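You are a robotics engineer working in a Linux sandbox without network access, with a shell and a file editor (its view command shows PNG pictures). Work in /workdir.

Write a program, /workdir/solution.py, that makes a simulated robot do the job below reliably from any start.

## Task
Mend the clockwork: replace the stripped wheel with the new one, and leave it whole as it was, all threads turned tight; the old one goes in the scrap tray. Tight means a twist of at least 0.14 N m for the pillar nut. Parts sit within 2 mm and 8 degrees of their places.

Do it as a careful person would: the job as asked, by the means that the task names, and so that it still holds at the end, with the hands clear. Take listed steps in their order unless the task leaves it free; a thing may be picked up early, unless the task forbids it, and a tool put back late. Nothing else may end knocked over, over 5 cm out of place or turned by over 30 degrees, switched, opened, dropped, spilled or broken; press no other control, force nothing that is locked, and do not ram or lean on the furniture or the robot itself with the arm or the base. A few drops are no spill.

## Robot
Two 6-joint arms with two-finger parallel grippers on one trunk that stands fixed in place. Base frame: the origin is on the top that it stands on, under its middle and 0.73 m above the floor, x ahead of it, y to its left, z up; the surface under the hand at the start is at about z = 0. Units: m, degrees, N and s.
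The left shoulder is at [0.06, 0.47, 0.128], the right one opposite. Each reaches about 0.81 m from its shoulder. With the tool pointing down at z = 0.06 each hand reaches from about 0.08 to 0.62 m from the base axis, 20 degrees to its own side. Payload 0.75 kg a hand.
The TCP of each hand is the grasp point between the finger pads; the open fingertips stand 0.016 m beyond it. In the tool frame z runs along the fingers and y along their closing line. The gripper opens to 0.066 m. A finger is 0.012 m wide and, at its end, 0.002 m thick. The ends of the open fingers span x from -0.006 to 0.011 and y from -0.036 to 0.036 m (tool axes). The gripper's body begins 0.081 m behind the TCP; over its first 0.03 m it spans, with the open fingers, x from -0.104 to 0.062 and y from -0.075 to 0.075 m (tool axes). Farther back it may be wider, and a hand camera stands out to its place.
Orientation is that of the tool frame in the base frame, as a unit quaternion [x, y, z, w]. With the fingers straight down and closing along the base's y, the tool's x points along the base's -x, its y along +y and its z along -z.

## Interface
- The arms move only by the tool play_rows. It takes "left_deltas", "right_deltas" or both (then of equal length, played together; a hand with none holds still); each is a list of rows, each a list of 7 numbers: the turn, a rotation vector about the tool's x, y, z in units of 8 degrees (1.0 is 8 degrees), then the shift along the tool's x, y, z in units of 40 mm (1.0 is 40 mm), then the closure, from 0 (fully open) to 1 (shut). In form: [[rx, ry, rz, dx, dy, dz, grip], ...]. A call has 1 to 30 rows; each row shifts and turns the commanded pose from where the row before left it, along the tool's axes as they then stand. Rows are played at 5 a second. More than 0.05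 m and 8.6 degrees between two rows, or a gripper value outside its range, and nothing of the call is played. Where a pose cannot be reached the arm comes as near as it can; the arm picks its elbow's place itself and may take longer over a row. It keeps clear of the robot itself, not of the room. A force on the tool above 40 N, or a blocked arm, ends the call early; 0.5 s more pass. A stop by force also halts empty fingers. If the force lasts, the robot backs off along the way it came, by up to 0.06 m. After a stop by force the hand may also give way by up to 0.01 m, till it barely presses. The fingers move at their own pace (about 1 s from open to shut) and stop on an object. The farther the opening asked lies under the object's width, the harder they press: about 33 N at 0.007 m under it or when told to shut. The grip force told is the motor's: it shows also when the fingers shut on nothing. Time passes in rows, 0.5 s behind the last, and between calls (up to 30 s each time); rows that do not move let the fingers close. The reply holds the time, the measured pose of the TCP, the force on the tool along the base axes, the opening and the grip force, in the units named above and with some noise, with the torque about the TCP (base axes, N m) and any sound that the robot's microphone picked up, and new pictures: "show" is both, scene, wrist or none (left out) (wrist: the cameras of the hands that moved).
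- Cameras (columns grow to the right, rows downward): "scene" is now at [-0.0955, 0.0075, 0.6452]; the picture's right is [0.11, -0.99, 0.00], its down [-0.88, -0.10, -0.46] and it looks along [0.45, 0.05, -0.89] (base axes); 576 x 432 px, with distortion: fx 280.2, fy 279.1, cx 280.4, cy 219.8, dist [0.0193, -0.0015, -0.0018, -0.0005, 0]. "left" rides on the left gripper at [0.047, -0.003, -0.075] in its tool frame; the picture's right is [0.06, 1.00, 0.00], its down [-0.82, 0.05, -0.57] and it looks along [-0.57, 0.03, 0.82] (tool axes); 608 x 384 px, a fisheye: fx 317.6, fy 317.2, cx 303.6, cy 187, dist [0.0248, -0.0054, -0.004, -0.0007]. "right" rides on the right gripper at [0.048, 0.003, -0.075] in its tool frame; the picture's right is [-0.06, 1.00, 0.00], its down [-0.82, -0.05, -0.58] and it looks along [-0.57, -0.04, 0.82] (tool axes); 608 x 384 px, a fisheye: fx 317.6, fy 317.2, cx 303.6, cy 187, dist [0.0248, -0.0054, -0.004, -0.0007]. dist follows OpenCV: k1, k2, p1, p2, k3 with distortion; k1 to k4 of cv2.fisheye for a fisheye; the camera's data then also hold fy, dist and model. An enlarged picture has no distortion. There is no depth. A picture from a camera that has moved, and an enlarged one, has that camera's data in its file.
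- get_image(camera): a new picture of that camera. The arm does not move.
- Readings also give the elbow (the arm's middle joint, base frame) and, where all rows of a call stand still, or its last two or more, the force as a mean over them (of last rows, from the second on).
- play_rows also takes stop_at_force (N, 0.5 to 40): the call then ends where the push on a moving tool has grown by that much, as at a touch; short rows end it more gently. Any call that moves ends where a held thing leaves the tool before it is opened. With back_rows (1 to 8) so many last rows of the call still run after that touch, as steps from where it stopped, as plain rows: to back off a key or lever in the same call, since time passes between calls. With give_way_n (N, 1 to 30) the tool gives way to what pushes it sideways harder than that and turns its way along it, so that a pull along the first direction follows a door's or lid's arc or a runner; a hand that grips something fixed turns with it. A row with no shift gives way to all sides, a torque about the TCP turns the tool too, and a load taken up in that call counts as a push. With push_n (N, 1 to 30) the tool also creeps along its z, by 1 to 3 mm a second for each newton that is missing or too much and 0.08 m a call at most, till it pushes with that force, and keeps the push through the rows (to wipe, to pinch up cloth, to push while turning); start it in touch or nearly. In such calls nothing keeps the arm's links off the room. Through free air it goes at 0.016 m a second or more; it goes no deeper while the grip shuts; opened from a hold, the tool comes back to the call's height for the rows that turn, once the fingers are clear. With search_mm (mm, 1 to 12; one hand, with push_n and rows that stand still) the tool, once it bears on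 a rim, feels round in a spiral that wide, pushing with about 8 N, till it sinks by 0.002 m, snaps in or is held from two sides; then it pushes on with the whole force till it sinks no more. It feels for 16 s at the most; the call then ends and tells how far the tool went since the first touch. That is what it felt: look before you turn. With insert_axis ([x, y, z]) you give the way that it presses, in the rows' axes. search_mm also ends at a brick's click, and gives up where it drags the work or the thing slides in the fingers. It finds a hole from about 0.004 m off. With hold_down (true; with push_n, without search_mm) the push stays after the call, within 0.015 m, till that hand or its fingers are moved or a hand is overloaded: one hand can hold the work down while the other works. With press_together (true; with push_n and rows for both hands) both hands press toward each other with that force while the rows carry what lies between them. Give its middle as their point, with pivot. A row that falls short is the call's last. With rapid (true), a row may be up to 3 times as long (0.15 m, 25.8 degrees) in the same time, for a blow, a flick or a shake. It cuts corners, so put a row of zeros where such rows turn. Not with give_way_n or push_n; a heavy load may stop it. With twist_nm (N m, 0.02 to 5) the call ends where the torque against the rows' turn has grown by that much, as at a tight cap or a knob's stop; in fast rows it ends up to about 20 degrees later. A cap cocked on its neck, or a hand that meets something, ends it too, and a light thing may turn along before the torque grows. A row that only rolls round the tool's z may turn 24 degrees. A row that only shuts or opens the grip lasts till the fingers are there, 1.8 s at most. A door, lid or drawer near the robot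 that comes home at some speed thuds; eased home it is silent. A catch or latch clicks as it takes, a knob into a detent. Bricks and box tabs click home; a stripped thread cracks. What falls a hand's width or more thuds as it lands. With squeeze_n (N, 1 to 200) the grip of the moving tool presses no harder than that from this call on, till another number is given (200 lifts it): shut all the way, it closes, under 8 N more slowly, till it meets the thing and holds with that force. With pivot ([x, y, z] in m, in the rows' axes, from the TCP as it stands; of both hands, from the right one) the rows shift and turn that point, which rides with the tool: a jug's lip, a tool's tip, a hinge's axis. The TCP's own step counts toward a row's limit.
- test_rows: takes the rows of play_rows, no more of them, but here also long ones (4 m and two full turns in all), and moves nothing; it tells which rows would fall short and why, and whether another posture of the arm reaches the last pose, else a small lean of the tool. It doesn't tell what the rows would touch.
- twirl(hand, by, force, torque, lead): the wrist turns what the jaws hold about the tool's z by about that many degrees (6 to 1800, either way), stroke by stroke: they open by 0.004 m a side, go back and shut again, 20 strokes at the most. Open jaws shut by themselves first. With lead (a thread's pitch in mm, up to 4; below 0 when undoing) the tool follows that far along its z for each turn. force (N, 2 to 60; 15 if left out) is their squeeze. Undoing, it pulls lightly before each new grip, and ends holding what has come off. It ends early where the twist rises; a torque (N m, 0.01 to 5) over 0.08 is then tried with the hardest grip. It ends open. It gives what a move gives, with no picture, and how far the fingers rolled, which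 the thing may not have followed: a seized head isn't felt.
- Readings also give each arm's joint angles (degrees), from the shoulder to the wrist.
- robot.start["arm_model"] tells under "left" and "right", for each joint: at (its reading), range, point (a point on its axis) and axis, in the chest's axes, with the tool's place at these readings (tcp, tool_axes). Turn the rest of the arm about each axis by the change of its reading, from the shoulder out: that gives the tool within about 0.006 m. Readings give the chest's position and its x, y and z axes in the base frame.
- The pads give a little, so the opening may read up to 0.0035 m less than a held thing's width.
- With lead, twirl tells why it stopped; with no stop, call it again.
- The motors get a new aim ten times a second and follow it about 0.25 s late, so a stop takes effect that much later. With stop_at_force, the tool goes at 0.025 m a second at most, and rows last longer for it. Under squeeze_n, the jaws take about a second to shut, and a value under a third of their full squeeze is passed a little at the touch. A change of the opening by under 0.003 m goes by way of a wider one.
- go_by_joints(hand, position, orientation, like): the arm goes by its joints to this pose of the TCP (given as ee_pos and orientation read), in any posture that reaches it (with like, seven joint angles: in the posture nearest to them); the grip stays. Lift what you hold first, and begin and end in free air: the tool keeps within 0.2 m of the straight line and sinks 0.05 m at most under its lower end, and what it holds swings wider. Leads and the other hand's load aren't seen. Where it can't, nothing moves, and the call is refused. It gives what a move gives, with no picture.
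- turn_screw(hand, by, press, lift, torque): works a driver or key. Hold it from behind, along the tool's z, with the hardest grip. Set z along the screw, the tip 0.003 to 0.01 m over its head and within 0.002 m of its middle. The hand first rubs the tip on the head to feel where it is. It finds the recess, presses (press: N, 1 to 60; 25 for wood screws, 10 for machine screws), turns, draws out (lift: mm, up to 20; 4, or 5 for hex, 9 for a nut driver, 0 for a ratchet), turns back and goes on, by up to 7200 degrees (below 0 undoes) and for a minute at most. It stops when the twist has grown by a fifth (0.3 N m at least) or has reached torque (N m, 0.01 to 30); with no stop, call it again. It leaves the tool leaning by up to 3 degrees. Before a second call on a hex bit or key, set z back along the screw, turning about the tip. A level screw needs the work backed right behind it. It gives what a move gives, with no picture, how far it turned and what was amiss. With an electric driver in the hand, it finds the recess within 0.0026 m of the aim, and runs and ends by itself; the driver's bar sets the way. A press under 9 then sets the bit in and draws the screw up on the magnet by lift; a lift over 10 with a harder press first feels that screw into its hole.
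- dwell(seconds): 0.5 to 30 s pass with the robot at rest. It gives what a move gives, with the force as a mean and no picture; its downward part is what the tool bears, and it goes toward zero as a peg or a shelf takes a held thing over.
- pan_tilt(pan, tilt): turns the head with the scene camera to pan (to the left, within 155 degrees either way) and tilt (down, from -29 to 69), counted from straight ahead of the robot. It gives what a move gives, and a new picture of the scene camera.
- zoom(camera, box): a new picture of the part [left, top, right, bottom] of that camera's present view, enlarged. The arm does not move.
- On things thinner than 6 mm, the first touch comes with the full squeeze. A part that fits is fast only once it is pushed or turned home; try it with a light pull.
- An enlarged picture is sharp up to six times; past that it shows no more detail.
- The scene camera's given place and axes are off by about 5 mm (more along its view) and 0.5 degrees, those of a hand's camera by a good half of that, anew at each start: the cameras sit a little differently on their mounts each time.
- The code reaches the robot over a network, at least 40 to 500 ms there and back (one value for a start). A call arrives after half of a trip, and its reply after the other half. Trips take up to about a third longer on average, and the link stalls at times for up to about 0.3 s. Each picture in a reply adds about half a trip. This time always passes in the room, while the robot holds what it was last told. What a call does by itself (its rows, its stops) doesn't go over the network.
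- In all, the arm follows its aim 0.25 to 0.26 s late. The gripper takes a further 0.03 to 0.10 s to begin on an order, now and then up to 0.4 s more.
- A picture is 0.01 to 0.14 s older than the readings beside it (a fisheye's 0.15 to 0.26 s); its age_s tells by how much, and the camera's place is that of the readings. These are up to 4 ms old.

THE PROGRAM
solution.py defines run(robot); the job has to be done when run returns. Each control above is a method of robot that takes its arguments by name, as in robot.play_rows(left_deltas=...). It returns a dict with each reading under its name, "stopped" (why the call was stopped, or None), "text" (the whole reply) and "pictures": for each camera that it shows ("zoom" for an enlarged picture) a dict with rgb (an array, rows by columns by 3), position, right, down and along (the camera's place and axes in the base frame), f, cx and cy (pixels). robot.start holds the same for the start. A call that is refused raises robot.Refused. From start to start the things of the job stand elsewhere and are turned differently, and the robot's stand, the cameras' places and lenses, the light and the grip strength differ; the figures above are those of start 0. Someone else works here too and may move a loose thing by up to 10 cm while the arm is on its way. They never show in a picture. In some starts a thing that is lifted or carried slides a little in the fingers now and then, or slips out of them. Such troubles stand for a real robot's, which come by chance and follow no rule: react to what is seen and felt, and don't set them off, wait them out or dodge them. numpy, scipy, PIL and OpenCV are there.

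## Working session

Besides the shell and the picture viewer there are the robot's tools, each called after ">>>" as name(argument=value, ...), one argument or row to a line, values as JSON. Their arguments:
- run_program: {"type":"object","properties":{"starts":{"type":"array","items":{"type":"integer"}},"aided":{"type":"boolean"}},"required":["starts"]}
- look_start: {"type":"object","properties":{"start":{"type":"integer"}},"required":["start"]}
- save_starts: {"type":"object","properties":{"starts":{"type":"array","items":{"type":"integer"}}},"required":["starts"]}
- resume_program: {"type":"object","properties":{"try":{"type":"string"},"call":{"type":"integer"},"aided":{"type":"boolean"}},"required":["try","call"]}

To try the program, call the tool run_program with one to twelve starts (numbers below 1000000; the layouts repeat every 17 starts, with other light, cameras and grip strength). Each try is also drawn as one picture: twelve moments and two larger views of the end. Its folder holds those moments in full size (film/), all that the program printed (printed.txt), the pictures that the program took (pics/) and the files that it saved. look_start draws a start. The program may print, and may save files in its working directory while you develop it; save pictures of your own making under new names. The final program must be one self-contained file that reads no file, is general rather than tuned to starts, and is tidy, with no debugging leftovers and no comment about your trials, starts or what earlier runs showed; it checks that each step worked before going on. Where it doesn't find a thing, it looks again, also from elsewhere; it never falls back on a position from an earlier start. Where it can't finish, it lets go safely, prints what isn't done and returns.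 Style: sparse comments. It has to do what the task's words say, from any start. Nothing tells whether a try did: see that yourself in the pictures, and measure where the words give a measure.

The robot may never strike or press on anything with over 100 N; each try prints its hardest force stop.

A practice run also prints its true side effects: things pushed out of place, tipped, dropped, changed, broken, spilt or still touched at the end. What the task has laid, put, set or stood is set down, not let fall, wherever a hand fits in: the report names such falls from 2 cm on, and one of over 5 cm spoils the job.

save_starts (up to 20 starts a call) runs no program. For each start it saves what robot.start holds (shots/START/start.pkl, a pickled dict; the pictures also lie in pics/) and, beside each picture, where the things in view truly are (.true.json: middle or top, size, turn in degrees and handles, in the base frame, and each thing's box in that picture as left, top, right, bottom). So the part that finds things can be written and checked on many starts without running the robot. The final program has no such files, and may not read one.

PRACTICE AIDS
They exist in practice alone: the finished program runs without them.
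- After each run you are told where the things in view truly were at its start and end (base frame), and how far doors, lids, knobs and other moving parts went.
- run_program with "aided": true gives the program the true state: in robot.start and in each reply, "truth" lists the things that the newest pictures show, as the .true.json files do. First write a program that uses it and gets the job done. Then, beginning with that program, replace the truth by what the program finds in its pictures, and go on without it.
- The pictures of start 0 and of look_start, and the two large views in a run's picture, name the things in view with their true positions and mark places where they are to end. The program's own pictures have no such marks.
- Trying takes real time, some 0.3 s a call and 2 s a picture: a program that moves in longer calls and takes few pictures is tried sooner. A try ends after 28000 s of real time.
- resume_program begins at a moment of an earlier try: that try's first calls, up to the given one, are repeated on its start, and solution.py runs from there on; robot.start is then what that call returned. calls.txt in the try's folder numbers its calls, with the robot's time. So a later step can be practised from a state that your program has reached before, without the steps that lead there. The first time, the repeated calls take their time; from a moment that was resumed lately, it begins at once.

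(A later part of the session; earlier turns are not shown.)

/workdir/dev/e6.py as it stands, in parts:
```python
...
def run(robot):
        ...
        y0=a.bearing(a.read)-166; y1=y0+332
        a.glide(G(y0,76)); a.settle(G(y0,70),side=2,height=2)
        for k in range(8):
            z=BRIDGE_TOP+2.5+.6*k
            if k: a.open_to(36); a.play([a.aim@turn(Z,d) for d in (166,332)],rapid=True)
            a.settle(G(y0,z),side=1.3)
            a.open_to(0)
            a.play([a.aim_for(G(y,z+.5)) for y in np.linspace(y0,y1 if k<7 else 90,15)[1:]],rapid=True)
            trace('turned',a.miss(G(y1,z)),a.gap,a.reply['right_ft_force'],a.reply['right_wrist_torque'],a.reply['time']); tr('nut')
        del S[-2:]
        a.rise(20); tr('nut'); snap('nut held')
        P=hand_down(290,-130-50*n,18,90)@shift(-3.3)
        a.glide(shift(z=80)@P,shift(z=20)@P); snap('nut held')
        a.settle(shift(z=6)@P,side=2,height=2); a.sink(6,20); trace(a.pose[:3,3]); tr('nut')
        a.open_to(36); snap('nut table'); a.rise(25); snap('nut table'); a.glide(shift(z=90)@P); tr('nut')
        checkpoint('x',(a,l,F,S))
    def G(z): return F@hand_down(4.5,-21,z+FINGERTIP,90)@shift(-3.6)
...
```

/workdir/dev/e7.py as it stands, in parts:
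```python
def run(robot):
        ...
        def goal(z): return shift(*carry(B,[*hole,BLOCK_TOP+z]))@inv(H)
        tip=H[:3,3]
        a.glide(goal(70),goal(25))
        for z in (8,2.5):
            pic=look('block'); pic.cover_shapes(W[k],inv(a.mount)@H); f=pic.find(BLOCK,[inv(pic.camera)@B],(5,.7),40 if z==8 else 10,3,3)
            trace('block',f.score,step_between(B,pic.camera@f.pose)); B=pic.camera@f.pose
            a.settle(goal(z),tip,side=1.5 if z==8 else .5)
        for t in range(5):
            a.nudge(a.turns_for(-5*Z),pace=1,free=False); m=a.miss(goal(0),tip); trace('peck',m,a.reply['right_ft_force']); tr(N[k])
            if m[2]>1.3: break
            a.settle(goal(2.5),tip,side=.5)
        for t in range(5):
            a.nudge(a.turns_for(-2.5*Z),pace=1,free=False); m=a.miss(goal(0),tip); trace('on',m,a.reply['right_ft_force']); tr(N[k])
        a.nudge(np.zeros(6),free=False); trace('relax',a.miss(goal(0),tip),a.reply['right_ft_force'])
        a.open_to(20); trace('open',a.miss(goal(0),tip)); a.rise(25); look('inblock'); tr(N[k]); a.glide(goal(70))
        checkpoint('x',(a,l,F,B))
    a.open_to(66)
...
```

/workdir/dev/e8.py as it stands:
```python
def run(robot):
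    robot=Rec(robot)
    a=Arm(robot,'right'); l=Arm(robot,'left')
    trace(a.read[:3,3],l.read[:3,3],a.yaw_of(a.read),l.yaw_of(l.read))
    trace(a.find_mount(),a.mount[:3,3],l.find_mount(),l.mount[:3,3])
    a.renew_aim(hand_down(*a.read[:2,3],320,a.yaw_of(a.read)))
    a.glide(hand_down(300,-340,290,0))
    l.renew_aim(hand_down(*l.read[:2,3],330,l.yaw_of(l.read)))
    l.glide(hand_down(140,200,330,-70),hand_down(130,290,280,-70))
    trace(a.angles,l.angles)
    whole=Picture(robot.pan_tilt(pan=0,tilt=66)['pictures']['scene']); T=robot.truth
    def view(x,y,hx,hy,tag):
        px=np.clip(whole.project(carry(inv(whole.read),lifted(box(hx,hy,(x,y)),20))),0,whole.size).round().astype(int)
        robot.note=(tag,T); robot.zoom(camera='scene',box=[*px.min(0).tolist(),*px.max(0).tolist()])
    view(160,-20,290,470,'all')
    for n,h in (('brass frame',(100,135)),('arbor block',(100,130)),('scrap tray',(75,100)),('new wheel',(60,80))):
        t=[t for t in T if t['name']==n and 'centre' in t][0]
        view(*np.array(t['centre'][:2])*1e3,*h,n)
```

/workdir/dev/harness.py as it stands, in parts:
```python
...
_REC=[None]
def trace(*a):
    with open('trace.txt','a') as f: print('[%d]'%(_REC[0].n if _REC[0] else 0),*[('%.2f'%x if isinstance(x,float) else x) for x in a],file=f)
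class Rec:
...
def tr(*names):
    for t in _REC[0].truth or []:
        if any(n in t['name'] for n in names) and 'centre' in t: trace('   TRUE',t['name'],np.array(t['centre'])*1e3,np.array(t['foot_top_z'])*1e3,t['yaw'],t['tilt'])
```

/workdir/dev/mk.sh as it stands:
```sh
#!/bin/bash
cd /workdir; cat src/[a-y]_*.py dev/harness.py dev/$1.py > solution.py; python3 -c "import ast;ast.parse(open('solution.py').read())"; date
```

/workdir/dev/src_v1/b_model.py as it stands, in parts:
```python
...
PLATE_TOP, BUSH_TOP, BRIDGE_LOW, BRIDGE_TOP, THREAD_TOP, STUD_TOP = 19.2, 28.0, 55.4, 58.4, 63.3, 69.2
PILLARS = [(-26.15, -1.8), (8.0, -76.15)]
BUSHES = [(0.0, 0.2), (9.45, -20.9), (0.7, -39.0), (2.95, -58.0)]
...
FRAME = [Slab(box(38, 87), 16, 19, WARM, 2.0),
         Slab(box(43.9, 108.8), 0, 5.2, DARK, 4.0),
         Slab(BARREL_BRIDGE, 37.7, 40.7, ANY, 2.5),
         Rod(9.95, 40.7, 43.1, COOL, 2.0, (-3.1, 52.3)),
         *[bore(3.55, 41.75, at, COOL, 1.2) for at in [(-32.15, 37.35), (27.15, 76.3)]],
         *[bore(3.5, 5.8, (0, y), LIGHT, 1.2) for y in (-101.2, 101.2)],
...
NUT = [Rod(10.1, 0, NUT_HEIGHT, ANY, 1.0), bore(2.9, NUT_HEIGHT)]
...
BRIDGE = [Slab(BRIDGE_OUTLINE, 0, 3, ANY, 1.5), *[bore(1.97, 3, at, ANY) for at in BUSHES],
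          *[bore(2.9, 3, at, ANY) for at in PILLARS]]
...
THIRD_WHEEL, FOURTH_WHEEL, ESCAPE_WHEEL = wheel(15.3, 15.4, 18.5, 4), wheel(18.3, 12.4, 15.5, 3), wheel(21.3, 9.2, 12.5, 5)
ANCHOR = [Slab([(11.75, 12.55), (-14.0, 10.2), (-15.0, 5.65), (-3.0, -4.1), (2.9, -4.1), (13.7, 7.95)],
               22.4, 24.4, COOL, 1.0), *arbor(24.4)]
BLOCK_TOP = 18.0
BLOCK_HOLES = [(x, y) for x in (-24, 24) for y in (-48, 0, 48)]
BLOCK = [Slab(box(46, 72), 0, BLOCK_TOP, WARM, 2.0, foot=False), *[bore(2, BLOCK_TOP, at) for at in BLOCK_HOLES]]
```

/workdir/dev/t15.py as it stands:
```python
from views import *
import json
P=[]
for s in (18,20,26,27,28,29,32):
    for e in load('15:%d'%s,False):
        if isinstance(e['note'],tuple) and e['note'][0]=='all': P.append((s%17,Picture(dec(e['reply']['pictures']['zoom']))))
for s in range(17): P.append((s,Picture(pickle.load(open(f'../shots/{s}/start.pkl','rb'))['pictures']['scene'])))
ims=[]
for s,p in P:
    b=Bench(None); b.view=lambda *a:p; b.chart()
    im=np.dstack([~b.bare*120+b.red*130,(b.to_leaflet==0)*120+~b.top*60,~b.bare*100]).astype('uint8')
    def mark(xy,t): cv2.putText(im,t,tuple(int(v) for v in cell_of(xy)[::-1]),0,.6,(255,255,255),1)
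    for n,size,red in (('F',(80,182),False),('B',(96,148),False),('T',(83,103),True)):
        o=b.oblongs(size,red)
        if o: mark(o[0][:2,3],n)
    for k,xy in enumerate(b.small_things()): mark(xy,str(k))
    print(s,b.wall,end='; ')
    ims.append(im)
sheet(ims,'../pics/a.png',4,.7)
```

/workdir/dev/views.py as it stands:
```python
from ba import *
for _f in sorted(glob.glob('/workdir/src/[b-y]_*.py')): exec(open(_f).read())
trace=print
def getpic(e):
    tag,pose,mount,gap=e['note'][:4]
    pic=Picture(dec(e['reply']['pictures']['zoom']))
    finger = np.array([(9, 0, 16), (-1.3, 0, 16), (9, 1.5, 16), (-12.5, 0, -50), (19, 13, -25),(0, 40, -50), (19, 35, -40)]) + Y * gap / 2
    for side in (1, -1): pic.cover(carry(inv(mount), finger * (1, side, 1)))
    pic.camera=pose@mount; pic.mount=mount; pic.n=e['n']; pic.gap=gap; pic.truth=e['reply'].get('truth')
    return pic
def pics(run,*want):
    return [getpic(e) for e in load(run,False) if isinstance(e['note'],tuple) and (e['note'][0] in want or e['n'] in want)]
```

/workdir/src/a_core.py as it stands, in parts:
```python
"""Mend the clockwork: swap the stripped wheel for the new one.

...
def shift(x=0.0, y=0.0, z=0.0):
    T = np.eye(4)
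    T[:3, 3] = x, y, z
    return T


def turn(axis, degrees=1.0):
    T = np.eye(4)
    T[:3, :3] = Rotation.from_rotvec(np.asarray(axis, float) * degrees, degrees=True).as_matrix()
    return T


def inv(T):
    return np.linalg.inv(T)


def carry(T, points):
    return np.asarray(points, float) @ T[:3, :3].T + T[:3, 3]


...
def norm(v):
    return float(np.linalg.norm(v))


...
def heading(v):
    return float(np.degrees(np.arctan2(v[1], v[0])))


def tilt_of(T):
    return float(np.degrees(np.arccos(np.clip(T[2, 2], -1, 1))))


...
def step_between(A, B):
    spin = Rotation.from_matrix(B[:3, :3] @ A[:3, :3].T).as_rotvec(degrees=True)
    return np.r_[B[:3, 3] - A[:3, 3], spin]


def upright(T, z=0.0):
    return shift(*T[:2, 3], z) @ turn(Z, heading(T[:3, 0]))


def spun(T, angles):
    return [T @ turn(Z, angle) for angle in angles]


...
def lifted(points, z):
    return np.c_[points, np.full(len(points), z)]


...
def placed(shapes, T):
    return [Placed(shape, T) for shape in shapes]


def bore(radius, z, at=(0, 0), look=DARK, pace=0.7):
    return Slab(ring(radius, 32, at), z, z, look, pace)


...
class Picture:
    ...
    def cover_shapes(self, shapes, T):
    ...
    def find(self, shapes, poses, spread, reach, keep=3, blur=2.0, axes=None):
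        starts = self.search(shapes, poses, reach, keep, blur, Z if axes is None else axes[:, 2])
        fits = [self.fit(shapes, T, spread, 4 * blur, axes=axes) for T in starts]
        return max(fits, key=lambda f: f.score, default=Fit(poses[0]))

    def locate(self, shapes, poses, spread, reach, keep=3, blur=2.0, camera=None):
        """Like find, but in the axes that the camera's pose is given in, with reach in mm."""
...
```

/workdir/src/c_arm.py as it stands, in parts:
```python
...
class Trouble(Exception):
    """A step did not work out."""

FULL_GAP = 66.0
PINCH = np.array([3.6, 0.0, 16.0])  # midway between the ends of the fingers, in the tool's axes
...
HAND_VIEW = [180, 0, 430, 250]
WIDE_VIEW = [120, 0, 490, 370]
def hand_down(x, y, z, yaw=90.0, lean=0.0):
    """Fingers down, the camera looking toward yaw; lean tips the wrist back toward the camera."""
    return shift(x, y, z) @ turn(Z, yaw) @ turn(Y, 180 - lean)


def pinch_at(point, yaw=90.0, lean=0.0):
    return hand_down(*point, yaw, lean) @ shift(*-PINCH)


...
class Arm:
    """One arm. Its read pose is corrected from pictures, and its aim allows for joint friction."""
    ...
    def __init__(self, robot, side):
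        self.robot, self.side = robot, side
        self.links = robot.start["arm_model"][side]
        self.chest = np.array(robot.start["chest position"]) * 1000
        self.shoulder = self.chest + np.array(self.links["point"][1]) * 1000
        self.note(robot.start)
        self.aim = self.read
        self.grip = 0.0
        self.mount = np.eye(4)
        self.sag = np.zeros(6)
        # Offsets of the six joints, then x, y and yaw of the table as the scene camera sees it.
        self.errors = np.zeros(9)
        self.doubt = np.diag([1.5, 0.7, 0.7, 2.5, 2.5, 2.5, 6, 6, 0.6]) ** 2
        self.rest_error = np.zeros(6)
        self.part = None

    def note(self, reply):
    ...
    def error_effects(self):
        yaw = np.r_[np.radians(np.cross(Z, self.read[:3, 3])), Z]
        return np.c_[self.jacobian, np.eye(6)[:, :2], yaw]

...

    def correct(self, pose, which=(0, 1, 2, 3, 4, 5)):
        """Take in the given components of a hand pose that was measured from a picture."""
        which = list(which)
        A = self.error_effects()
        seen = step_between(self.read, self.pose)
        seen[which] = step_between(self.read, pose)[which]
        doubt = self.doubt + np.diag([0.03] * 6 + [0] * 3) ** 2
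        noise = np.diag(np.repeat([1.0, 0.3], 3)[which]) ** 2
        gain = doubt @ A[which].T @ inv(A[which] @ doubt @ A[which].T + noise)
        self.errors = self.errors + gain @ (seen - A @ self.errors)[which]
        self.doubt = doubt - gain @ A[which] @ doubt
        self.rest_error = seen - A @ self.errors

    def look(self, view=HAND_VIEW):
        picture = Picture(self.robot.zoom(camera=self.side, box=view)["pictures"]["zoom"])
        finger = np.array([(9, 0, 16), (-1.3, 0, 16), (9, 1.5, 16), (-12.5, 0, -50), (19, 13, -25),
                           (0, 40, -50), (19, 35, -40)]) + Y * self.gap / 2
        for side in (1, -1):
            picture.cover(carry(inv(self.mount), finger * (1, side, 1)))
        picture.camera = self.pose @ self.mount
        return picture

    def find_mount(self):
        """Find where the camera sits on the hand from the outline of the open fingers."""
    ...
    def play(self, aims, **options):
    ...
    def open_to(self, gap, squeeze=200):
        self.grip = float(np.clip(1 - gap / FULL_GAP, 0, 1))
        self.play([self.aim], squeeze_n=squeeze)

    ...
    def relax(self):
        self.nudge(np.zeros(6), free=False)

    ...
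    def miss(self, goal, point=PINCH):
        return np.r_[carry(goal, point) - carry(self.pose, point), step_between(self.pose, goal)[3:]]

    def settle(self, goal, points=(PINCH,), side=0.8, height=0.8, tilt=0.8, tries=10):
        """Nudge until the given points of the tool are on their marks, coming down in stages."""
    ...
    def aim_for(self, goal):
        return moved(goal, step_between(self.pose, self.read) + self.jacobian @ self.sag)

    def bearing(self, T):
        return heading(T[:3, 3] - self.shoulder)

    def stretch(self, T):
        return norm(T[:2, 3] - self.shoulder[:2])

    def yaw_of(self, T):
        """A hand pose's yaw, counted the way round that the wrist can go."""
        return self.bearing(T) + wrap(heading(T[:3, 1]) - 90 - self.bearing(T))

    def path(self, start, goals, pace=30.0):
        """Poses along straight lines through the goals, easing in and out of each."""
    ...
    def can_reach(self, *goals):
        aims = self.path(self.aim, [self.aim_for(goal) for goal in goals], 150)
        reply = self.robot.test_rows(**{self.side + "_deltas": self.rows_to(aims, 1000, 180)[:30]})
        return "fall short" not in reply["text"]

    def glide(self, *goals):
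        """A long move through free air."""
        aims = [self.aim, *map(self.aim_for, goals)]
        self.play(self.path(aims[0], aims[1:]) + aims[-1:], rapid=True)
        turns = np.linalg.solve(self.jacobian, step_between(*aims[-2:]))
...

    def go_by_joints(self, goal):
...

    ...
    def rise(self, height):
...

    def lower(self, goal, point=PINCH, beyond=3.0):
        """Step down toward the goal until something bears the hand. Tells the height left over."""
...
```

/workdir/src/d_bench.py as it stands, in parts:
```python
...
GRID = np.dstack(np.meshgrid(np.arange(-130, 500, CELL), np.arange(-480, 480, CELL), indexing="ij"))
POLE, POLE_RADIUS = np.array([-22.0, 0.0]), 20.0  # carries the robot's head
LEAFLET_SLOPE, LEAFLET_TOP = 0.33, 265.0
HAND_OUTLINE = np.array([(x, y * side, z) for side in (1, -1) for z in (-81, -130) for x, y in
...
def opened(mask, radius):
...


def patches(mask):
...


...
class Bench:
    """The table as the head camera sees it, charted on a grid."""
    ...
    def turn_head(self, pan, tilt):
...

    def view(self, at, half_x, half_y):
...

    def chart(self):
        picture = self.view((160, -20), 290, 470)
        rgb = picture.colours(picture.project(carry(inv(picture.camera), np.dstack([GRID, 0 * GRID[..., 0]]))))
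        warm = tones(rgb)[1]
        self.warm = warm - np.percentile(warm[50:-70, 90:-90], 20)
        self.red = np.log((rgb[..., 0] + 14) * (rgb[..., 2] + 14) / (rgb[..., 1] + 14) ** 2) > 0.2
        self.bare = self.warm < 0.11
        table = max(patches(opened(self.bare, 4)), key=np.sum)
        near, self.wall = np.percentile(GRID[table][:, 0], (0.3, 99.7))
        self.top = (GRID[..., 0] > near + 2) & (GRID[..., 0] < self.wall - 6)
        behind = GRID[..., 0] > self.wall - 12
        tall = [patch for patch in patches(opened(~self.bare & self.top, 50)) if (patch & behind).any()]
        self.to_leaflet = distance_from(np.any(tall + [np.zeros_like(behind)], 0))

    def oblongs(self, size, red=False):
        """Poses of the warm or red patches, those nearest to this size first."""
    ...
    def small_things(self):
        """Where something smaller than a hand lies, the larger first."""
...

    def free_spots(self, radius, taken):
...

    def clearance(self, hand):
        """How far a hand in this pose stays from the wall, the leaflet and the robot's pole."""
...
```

View /workdir/pics/a.png

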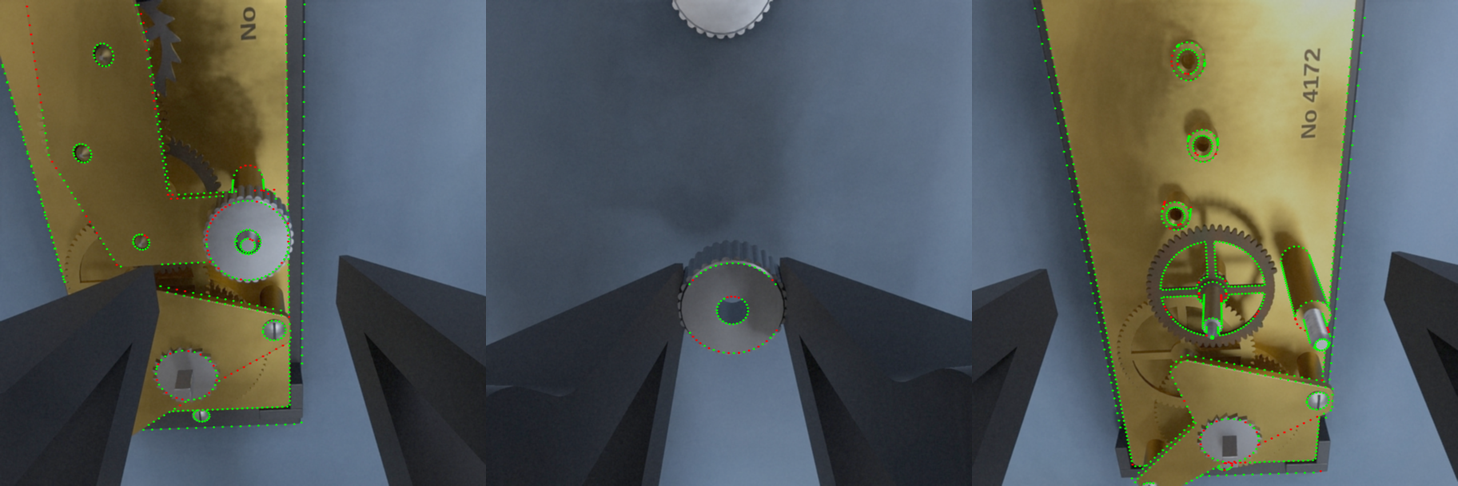

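```bash
cd /workdir && sed -i 's/^def bore(/def circle(/' src/a_core.py && cd dev && python t15.py
```

```text
1 442.0; 3 450.0; 9 434.0; 10 384.0; 11 450.0; 12 438.0; 15 390.0; 0 440.0; 1 438.0; 2 454.0; 3 438.0; 4 426.0; 5 436.0; 6 400.0; 7 442.0; 8 446.0; 9 442.0; 10 398.0; 11 444.0; 12 476.0; 13 440.0; 14 422.0; 15 394.0; 16 458.0; 
```

View /workdir/pics/a.png

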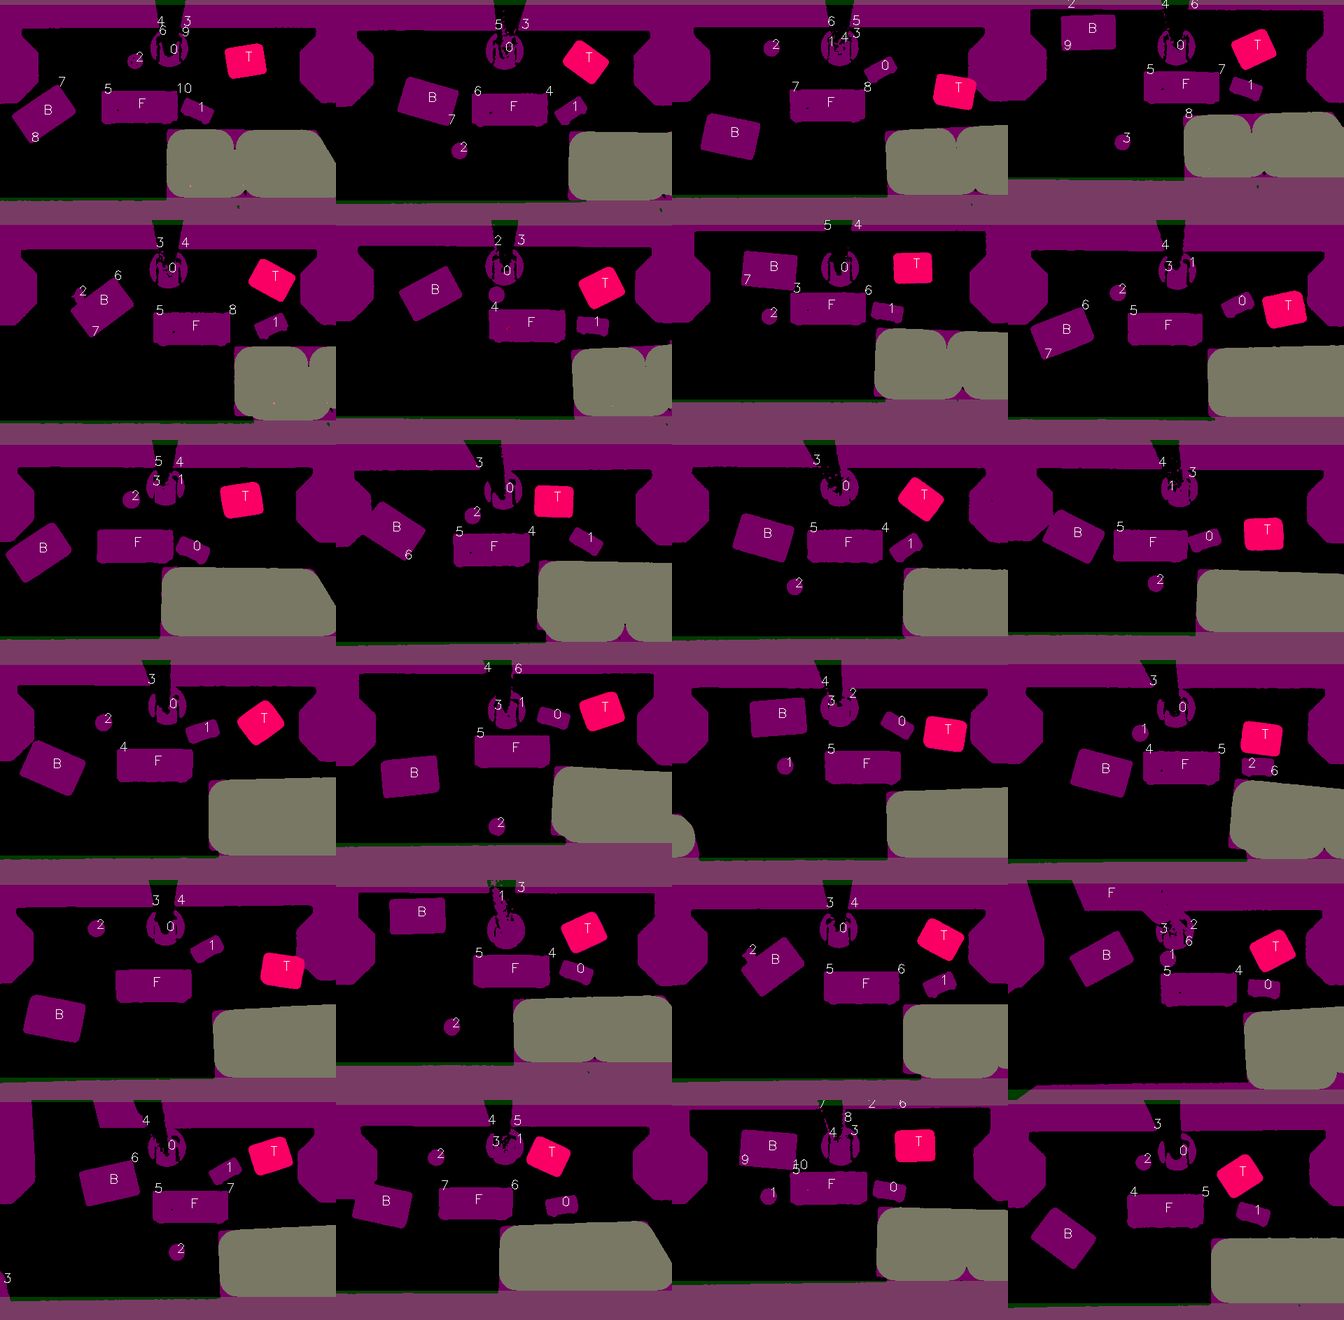

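```bash
cd /workdir && python - <<'E'
p='src/d_bench.py'; s=open(p).read()
s=s.replace('''        self.bare = self.warm < 0.11
''','''        self.bare = (self.warm < 0.11) & ~POLE_FOOT
''')
s=s.replace('''LEAFLET_SLOPE,''','''POLE_FOOT = np.hypot(np.maximum(GRID[..., 0], 0), GRID[..., 1]) < 54
LEAFLET_SLOPE,''',1)
s=s.replace('''        tall = [patch for patch in patches(opened(~self.bare & self.top, 50)) if (patch & behind).any()]
''','''        large = cv2.morphologyEx((~self.bare & self.top).astype(np.uint8), cv2.MORPH_OPEN, np.ones((61, 61)))
        tall = [patch for patch in patches(large) if (patch & behind).any()]
''')
open(p,'w').write(s)
E
cat > src/e_job.py <<'E'


# ---------------------------------------------------------------- things and parts

class Thing:
    """Something that lies on the bench, on another thing, or in a hand."""

    def __init__(self, name, shapes, on, local=None):
        self.name, self.shapes, self.on, self.local = name, shapes, on, local

    @property
    def pose(self):
        return self.on.pose @ self.local

    def put(self, on, pose):
        self.on, self.local = on, inv(on.pose) @ pose


class Nut(Thing):
    hold, width, opening, spins = np.array([0, 0, 2.5]), 18.5, 36.0, [0]
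    entry, guides = STUD_TOP - THREAD_TOP, [(0, 0, 0)]

    def __init__(self, name, frame, at):
        self.home = shift(*at, BRIDGE_TOP)
        super().__init__(name, NUT, frame, self.home)

    def lying(self):
        return [np.eye(4)]


class Bridge(Thing):
    hold, width, opening, spins = np.array([4.5, -21, -1.0]), 24.0, 40.0, range(0, 360, 5)
    entry, guides = STUD_TOP - BRIDGE_LOW, lifted(PILLARS, 0)

    def __init__(self, frame):
        self.home = shift(z=BRIDGE_LOW)
        super().__init__("bridge", BRIDGE, frame, self.home)

    def lying(self):
        return spun(np.eye(4), self.spins)


class Arbor(Thing):
    width, opening = 3.4, 20.0
    entry, guides = BUSH_TOP - PLATE_TOP, [(0, 0, 0)]

    def __init__(self, name, shapes, frame, bush, hold, period, topple):
        self.home = shift(*BUSHES[bush], PLATE_TOP)
        super().__init__(name, shapes, frame, self.home)
        self.hold, self.spins, self.topple = hold * Z, range(0, period, 9), topple

    def lying(self):
        fallen = [turn(Z, way) @ turn(Y, self.topple) @ turn(Z, -way) for way in range(0, 360, 20)]
        return [pose for T in [np.eye(4), *fallen] for pose in spun(T, self.spins)]


# ---------------------------------------------------------------- the job

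TRAVEL_HEIGHT = 88.0
PARKED = {"left": hand_down(130, 290, 320, -70), "right": hand_down(130, -290, 320, 70)}


class Job:
    def __init__(self, robot):
        self.robot = robot
        self.bench = Bench(robot)
        self.right, self.left = Arm(robot, "right"), Arm(robot, "left")
        self.frame = frame = Thing("frame", FRAME, self.bench)
        self.block, self.tray = Thing("block", BLOCK, self.bench), Thing("scrap tray", TRAY, self.bench)
        self.nuts = [Nut("near nut", frame, PILLARS[0]), Nut("far nut", frame, PILLARS[1])]
        self.bridge = Bridge(frame)
        self.old = Arbor("stripped wheel", THIRD_WHEEL, frame, 0, 24, 90, 38)
        self.new = Arbor("new wheel", THIRD_WHEEL, frame, 0, 24, 90, 38)
        self.fourth = Arbor("fourth wheel", FOURTH_WHEEL, frame, 1, 24, 120, 47)
        self.escape = Arbor("escape wheel", ESCAPE_WHEEL, frame, 2, 26, 72, 58)
        self.anchor = Arbor("anchor", ANCHOR, frame, 3, 27, 360, 65)
        self.new.on, self.new.local = self.bench, None
        self.parts = [*self.nuts, self.bridge, self.old, self.new, self.fourth, self.escape, self.anchor]

    def shapes_of(self, thing, without=None):
        return thing.shapes + [shape for part in self.parts if part.on is thing and part is not without
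                               for shape in placed(part.shapes, part.local)]

    # Finding things with the head camera

    def find_oblong(self, thing, size, red=False):
        for rough in self.bench.oblongs(size, red)[:3]:
            picture = self.bench.view(rough[:2, 3], 100, 135)
            poses = spun(rough, [half + a for half in (0, 180) for a in range(-9, 10, 3)])
            fit = picture.locate(self.shapes_of(thing), poses, (8, 8, 8, 0.5, 0.5, 3), 24, 5)
            trace("oblong", thing.name, fit.score, fit.pose[:3, 3], heading(fit.pose[:3, 0]), tilt_of(fit.pose))
            if fit.score > 0.36:
                if thing is self.frame:
                    self.bench.trim = inv(picture.read) @ upright(fit.pose) @ inv(fit.pose) @ picture.camera
                return thing.put(self.bench, upright(fit.pose))
        raise Trouble(f"the {thing.name} is not in sight")

    def find_part(self, part):
        others = [p.pose[:2, 3] for p in self.parts if p is not part and p.local is not None]
        for at in self.bench.small_things()[:8]:
            if min(norm(at - other) for other in others) < 25:
                continue
            picture = self.bench.view(at, 55, 75)
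            poses = [shift(*at - carry(T, part.hold)[:2]) @ T for T in part.lying()]
            fit = picture.locate(part.shapes, poses, (4, 4, 1, 4, 4, 8), 18, 8)
            trace("part", part.name, at, fit.score, fit.pose[:3, 3], heading(fit.pose[:3, 0]), tilt_of(fit.pose))
            if fit.score > 0.4:
                return part.put(self.bench, fit.pose)
        raise Trouble(f"the {part.name} is not in sight")

    def survey(self):
        """Chart the table and find whatever has no known place."""
        for pan, tilt in ((0, 66), (-25, 62), (25, 62)):
            self.bench.turn_head(pan, tilt)
            self.bench.chart()
            try:
                if self.frame.local is None:
                    self.find_oblong(self.frame, (80, 182))
                    self.bench.chart()
                if self.block.local is None:
                    self.find_oblong(self.block, (96, 148))
                if self.tray.local is None:
                    self.find_oblong(self.tray, (83, 103), red=True)
                for part in self.parts:
                    if part.local is None:
                        self.find_part(part)
                return
            except Trouble as trouble:
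                missing = trouble
        raise missing

    # Moving about

    def unfold(self):
        arms = [self.right, self.left]
        for arm in arms:
            x, y, z = arm.read[:3, 3]
            up = max(0, 330 - z) if arm.stretch(arm.read) < 420 else 0
            arm.glide(shift(-5, 0, up) @ arm.read, shift(min(-30, 235 - x), 0, up) @ arm.read)
        for arm in sorted(arms, key=lambda arm: -arm.stretch(arm.read)):
            arm.go_by_joints(PARKED[arm.side])
            if not arm.find_mount():
                raise Trouble(f"the {arm.side} camera does not show its fingers")

    def raised(self, arm, hand):
        lowest = carry(hand, PINCH)[2]
        if arm.part:
            lowest = min(lowest, carry(hand @ arm.part.local, arm.part.guides)[:, 2].min())
        return shift(z=max(0, TRAVEL_HEIGHT - lowest)) @ hand

    def route(self, arm, goal):
        """Up, across by the way that leaves enough room, and down."""
        start, end = self.raised(arm, arm.pose), self.raised(arm, goal)
        enough = min(self.bench.clearance(start), self.bench.clearance(end), 20) - 3
        side = np.sign(arm.shoulder[1])
        vias = [shift(x - T[0, 3], y * side - T[1, 3]) @ T
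                for x in (140, 190, 240) for y in (0, 100, 170, 240) for T in (start, end)]
        vias.sort(key=lambda T: norm((T - start)[:3, 3]) + norm((T - end)[:3, 3]))
        ways = [[end]] + [[via, end] for via in vias]
        way = max(ways, key=lambda way: min(enough, *map(self.bench.clearance, arm.path(start, way))))
        return [start, *way, goal]

    def travel(self, arm, goal):
        arm.glide(*self.route(arm, goal))

    def park(self, arm):
        if norm((arm.pose - PARKED[arm.side])[:3, 3]) > 40:
            self.travel(arm, PARKED[arm.side])

    def easiest(self, arm, hands):
        """The number of the first hand pose that has room and is in reach."""
        order = sorted(range(len(hands)), key=lambda k: -min(self.bench.clearance(hands[k]), 22))
        for k in order[:10]:
            if arm.can_reach(*self.route(arm, hands[k])):
                trace("easiest", k, hands[k][:3, 3], arm.yaw_of(hands[k]), 180 - tilt_of(hands[k]), self.bench.clearance(hands[k]))
                return k
        raise Trouble(f"the {arm.side} hand cannot get there")

    # Looking with a hand camera

    def look(self, arm, view=HAND_VIEW):
        """A picture with the held part measured and then blanked out."""
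        picture = arm.look(view)
        if arm.part:
            self.see_held(arm, picture)
            picture.cover_shapes(arm.part.shapes, inv(arm.mount) @ arm.part.local)
        return picture

    def see_held(self, arm, picture):
        part = arm.part
        if arm.gap < 0.5 * part.width:
            raise Trouble(f"the {part.name} has left the fingers")
        back = inv(arm.mount)
        fit = picture.fit(part.shapes, back @ part.local, (0.8, 0.3, 0.4, 0.3, 0.7, 3), 8, axes=back[:3, :3])
        trace("held", part.name, fit.score, step_between(part.local, arm.mount @ fit.pose), (arm.mount @ fit.pose)[:3, 3], arm.gap)
        part.local = arm.mount @ fit.pose

    def fix(self, arm, without=None):
        """Correct the hand's pose from a picture of the frame."""
        picture = self.look(arm, HAND_VIEW if arm.fixed else WIDE_VIEW)
        shapes, T = self.shapes_of(self.frame, without), inv(picture.camera) @ self.frame.pose
        fit = picture.find(shapes, [T], (3, 0.5), 20, 2)
        if fit.score < 0.45 or not arm.fixed:
            poses = [T @ shift(z=z) @ turn(Z, a) for z in (-8, 0, 8) for a in range(-8, 9, 2)]
            rough = picture.find(shapes, poses, (10, 4), 90, 5, 3)
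            fit = max(fit, picture.fit(shapes, rough.pose, (10, 4), 6), key=lambda f: f.score)
        pose = self.frame.pose @ inv(arm.mount @ fit.pose)
        trace("fix", fit.score, step_between(arm.pose, pose))
        if fit.score < 0.33:
            raise Trouble("the hand camera does not show the frame")
        arm.correct(pose)
        picture.camera = arm.pose @ arm.mount
        return picture

    def see(self, thing, picture, reach, spread, spins=(0,), enough=0.3):
        fit = picture.locate(self.shapes_of(thing), spun(thing.pose, spins), spread, reach)
        trace("see", thing.name, fit.score, step_between(thing.pose, fit.pose), fit.pose[:3, 3], tilt_of(fit.pose))
        if fit.score < enough:
            raise Missing(thing)
        thing.put(thing.on, fit.pose)

    def sight(self, arm, thing, first=False):
        """Bring the hand and the thing that it works at into one picture."""
        if thing is self.frame:
            return self.fix(arm)
        picture = self.look(arm, WIDE_VIEW if first else HAND_VIEW)
        if first:
            self.see(thing, picture, 16, (4, 4, 2, 0.6, 0.6, 2), (-3, 0, 3))
        else:
            self.see(thing, picture, 3, (1.5, 1.5, 0.8, 0.3, 0.3, 0.6))
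        return picture

    # Taking and placing

    def close_on(self, arm, part, squeeze=200):
        pose = part.pose
        arm.open_to(0, squeeze)
        trace("closed", part.name, arm.gap)
        if abs(arm.gap - part.width) > 2.5:
            arm.open_to(part.opening)
            raise Trouble(f"the fingers missed the {part.name}")
        return pose

    def grasp(self, arm, part):
        local = inv(arm.pose) @ self.close_on(arm, part)
        local = shift(y=-carry(local, part.hold)[1]) @ local
        arm.part, part.on, part.local = part, arm, local

    def release(self, arm, on, pose):
        part = arm.part
        arm.relax()
        arm.open_to(part.opening)
        arm.part = None
        part.put(on, pose)

    def reach_for(self, arm, part, grip):
        """Bring the open fingers round a part. grip is the hand's pose in the part's axes."""
        landmark = part if part.on is self.bench else part.on
        grip = part.pose @ grip

        def goal(above):
            return shift(*carry(part.pose, part.hold) - carry(grip, PINCH) + above * part.pose[:3, 2]) @ grip

        self.travel(arm, goal(48))
        self.sight(arm, landmark, first=True)
        arm.open_to(max(part.opening, 30))
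        arm.settle(goal(22 if isinstance(part, Arbor) else 14), side=2, height=2)
        self.sight(arm, landmark)
        arm.open_to(part.opening)
        if carry(part.pose, part.hold)[2] < 1.5 and part is self.bridge:
            arm.settle(goal(7), side=1.0, height=1.5)
            arm.lower(goal(0))
            arm.relax()
        else:
            arm.settle(goal(0), side=0.9)

    def take(self, arm, part, grip):
        self.reach_for(arm, part, grip)
        self.grasp(arm, part)
        arm.rise(16)
        arm.rise(20)
        self.look(arm)

    def insert(self, arm, thing, seat):
        """Lower the held part into its seat on a thing, and keep hold of it."""
        part = arm.part

        def goal(above=0.0, beside=0.0):
            return shift(z=above) @ thing.pose @ seat @ inv(part.local) @ shift(beside)

        self.travel(arm, goal(max(35, TRAVEL_HEIGHT - 8 - seat[2, 3]) if thing is self.frame else 55))
        self.sight(arm, thing, first=True)
        arm.settle(goal(part.entry + 9), carry(part.local, part.guides), side=1.5, height=1.5)
        for beside in (0, 0, 0.8, -0.8, 0, 1.6, -1.6):
            self.sight(arm, thing)
            guides = carry(part.local, part.guides)
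            arm.settle(goal(part.entry + 3, beside), guides, side=0.6, height=0.6)
            left_over = arm.lower(goal(0, beside), guides.mean(0))
            trace("inserted", part.name, left_over); tr(part.name.split()[-1])
            if abs(left_over) < 2.2:
                return
            arm.rise(max(0, part.entry + 4 - left_over))
        raise Trouble(f"the {part.name} does not go into its place")

    def set_down(self, arm, pose, on):
        part = arm.part
        goal = pose @ inv(part.local)
        arm.settle(shift(z=7) @ goal, side=3, height=1.5)
        arm.lower(goal, beyond=8)
        trace("set down", part.name, part.pose[:3, 3])
        self.release(arm, on, part.pose)
        arm.rise(25)

    def lay_aside(self, arm):
        part = arm.part
        middle, radius = (np.array([-5, -35, 0]), 62) if part is self.bridge else (np.zeros(3), 42)
        taken = [(carry(p.pose, p.hold), 60 if p is self.bridge else 20) for p in self.parts if p.on is self.bench]
        spots = self.bench.free_spots(radius, taken)
        spots = spots[np.abs(np.linalg.norm(spots - arm.shoulder[:2], axis=1) - 370) < 150]
        spots = spots[np.argsort(np.linalg.norm(spots - carry(self.frame.pose, (40, -130, 0))[:2], axis=1))]
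        poses = [shift(*at - middle[:2]) for at in spots[:400]]
        pose = poses[self.easiest(arm, [pose @ inv(part.local) for pose in poses])]
        self.travel(arm, shift(z=30) @ pose @ inv(part.local))
        self.look(arm)
        self.set_down(arm, pose, self.bench)

    def stand_in_block(self, arm):
        part = arm.part
        used = [p.local[:2, 3] for p in self.parts if p.on is self.block]
        holes = [carry(self.block.pose, (*at, BLOCK_TOP - HOLE_DEPTH)) for at in BLOCK_HOLES
                 if all(norm(at - other) > 10 for other in used)]
        holes.sort(key=lambda at: -at[1] + 200 * (norm((at - self.new.pose[:3, 3])[:2]) < 70))
        poses = [shift(*at) @ turn(Z, a) for a in (0, -25, 25, -50) for at in holes]
        seat = inv(self.block.pose) @ poses[self.easiest(arm, [pose @ inv(part.local) for pose in poses])]
        self.insert(arm, self.block, upright(seat, seat[2, 3]))
        self.release(arm, self.block, self.block.pose @ upright(seat, seat[2, 3]))
        arm.rise(25)

    # Nuts

    def on_nut(self, nut, yaw, up=0.0):
        return pinch_at(carry(nut.pose, nut.hold) + up * Z, yaw)

    def stroke_ends(self, arm, nut):
        """How far the hand can turn either way over a nut."""
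        ends = []
        for step in (-4, 4):
            yaw = 90
            while (abs(yaw + step - arm.bearing(nut.pose)) < 165
                   and self.bench.clearance(self.on_nut(nut, yaw + step)) > 10):
                yaw += step
            while abs(yaw - 90) > 20 and not arm.can_reach(self.on_nut(nut, yaw)):
                yaw -= 4 * step
            ends.append(yaw)
        trace("stroke ends", ends)
        return ends

    def wind(self, arm, nut, start, end, up, **options):
        yaws = np.linspace(start, end, int(np.ceil(abs(end - start) / 23)) + 1)[1:]
        arm.play([arm.aim_for(self.on_nut(nut, yaw, up)) for yaw in yaws], rapid=True, **options)

    def regrip(self, arm, nut, yaw, squeeze=200):
        arm.open_to(nut.opening)
        back = arm.yaw_of(arm.pose) - yaw
        arm.play([arm.aim @ turn(Z, back * k / 3) for k in (1, 2, 3)], rapid=True)
        arm.settle(self.on_nut(nut, yaw), side=1.3)
        self.close_on(arm, nut, squeeze)

    def unscrew(self, nut):
        arm = self.right
        self.reach_for(arm, nut, pinch_at(nut.hold))
        low, high = self.stroke_ends(arm, nut)
        to_go = 1.1 * 360 * (THREAD_TOP - nut.local[2, 3]) / PITCH
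        while to_go > 0:
            end = high if to_go > 90 - low else 90
            self.regrip(arm, nut, low)
            self.wind(arm, nut, low, end, 0.5)
            to_go = max(to_go - (end - low), 1) if end == high else 0
            nut.local = shift(*nut.home[:2, 3], min(THREAD_TOP, nut.local[2, 3] + (end - low) / 360 * PITCH))
            trace("wound", to_go, arm.miss(self.on_nut(nut, end)), arm.gap, arm.reply["right_ft_force"], arm.reply["right_wrist_torque"]); tr("nut")
        self.grasp(arm, nut)
        arm.rise(18)
        self.look(arm)

    # The steps

    def take_off_nut(self, nut):
        self.unscrew(nut)
        self.lay_aside(self.right)

    def take_off_bridge(self):
        self.take(self.right, self.bridge, pinch_at(self.bridge.hold))
        self.lay_aside(self.right)

    def take_out(self, part):
        self.take(self.right, part, pinch_at(part.hold))
        self.stand_in_block(self.right)

    def meet_frame(self, arm, yaw, lean=0.0):
        self.travel(arm, self.frame.pose @ turn(Z, yaw) @ hand_down(-45, 0, 135, 0, lean))
        self.fix(arm)
E
python - <<'E'
p='/workdir/src/c_arm.py'; s=open(p).read()
s=s.replace('''FULL_GAP = 66.0''','''class Missing(Trouble):
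    def __init__(self, thing):
        super().__init__(f"the {thing.name} is not where it was")
        self.thing = thing


FULL_GAP = 66.0''')
s=s.replace('''        self.part = None
''','''        self.fixed = False
        self.part = None
''')
a=s.index('    def correct('); b=s.index('    def look(')
s=s[:a]+'''    def correct(self, pose):
        """Take in a hand pose that was measured from a picture."""
        A, seen = self.error_effects(), step_between(self.read, pose)
        doubt = self.doubt + np.diag([0.03] * 6 + [0] * 3) ** 2
        gain = doubt @ A.T @ inv(A @ doubt @ A.T + np.diag(np.repeat([1.0, 0.3], 3)) ** 2)
        self.errors = self.errors + gain @ (seen - A @ self.errors)
        self.doubt = doubt - gain @ A @ doubt
        self.rest_error = seen - A @ self.errors
        self.fixed = True

'''+s[b:]
s=s.replace('''    def look(self, view=HAND_VIEW):
''','''    def look(self, view=HAND_VIEW):
        trace_note(self)
''')
open(p,'w').write(s)
E
cat >> dev/harness.py <<'E'
def trace_note(a):
    _REC[0].note=('look',a.pose,a.mount,a.gap,a.part.name if a.part else None,a.part.local if a.part else None)
E
cat > dev/e9.py <<'E'
def run(robot):
    robot=Rec(robot)
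    j=Job(robot)
    j.survey(); tr('brass frame','block','tray','new wheel'); trace('wall',j.bench.wall)
    trace('start',j.right.read[:3,3],j.left.read[:3,3])
    j.unfold()
    trace('parked',j.right.behind,j.left.behind)
    j.meet_frame(j.right,90)
    j.park(j.right)
    j.meet_frame(j.left,-90,12)
    j.park(j.left)
E
dev/mk.sh e9
```

```text
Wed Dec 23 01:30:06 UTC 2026
```

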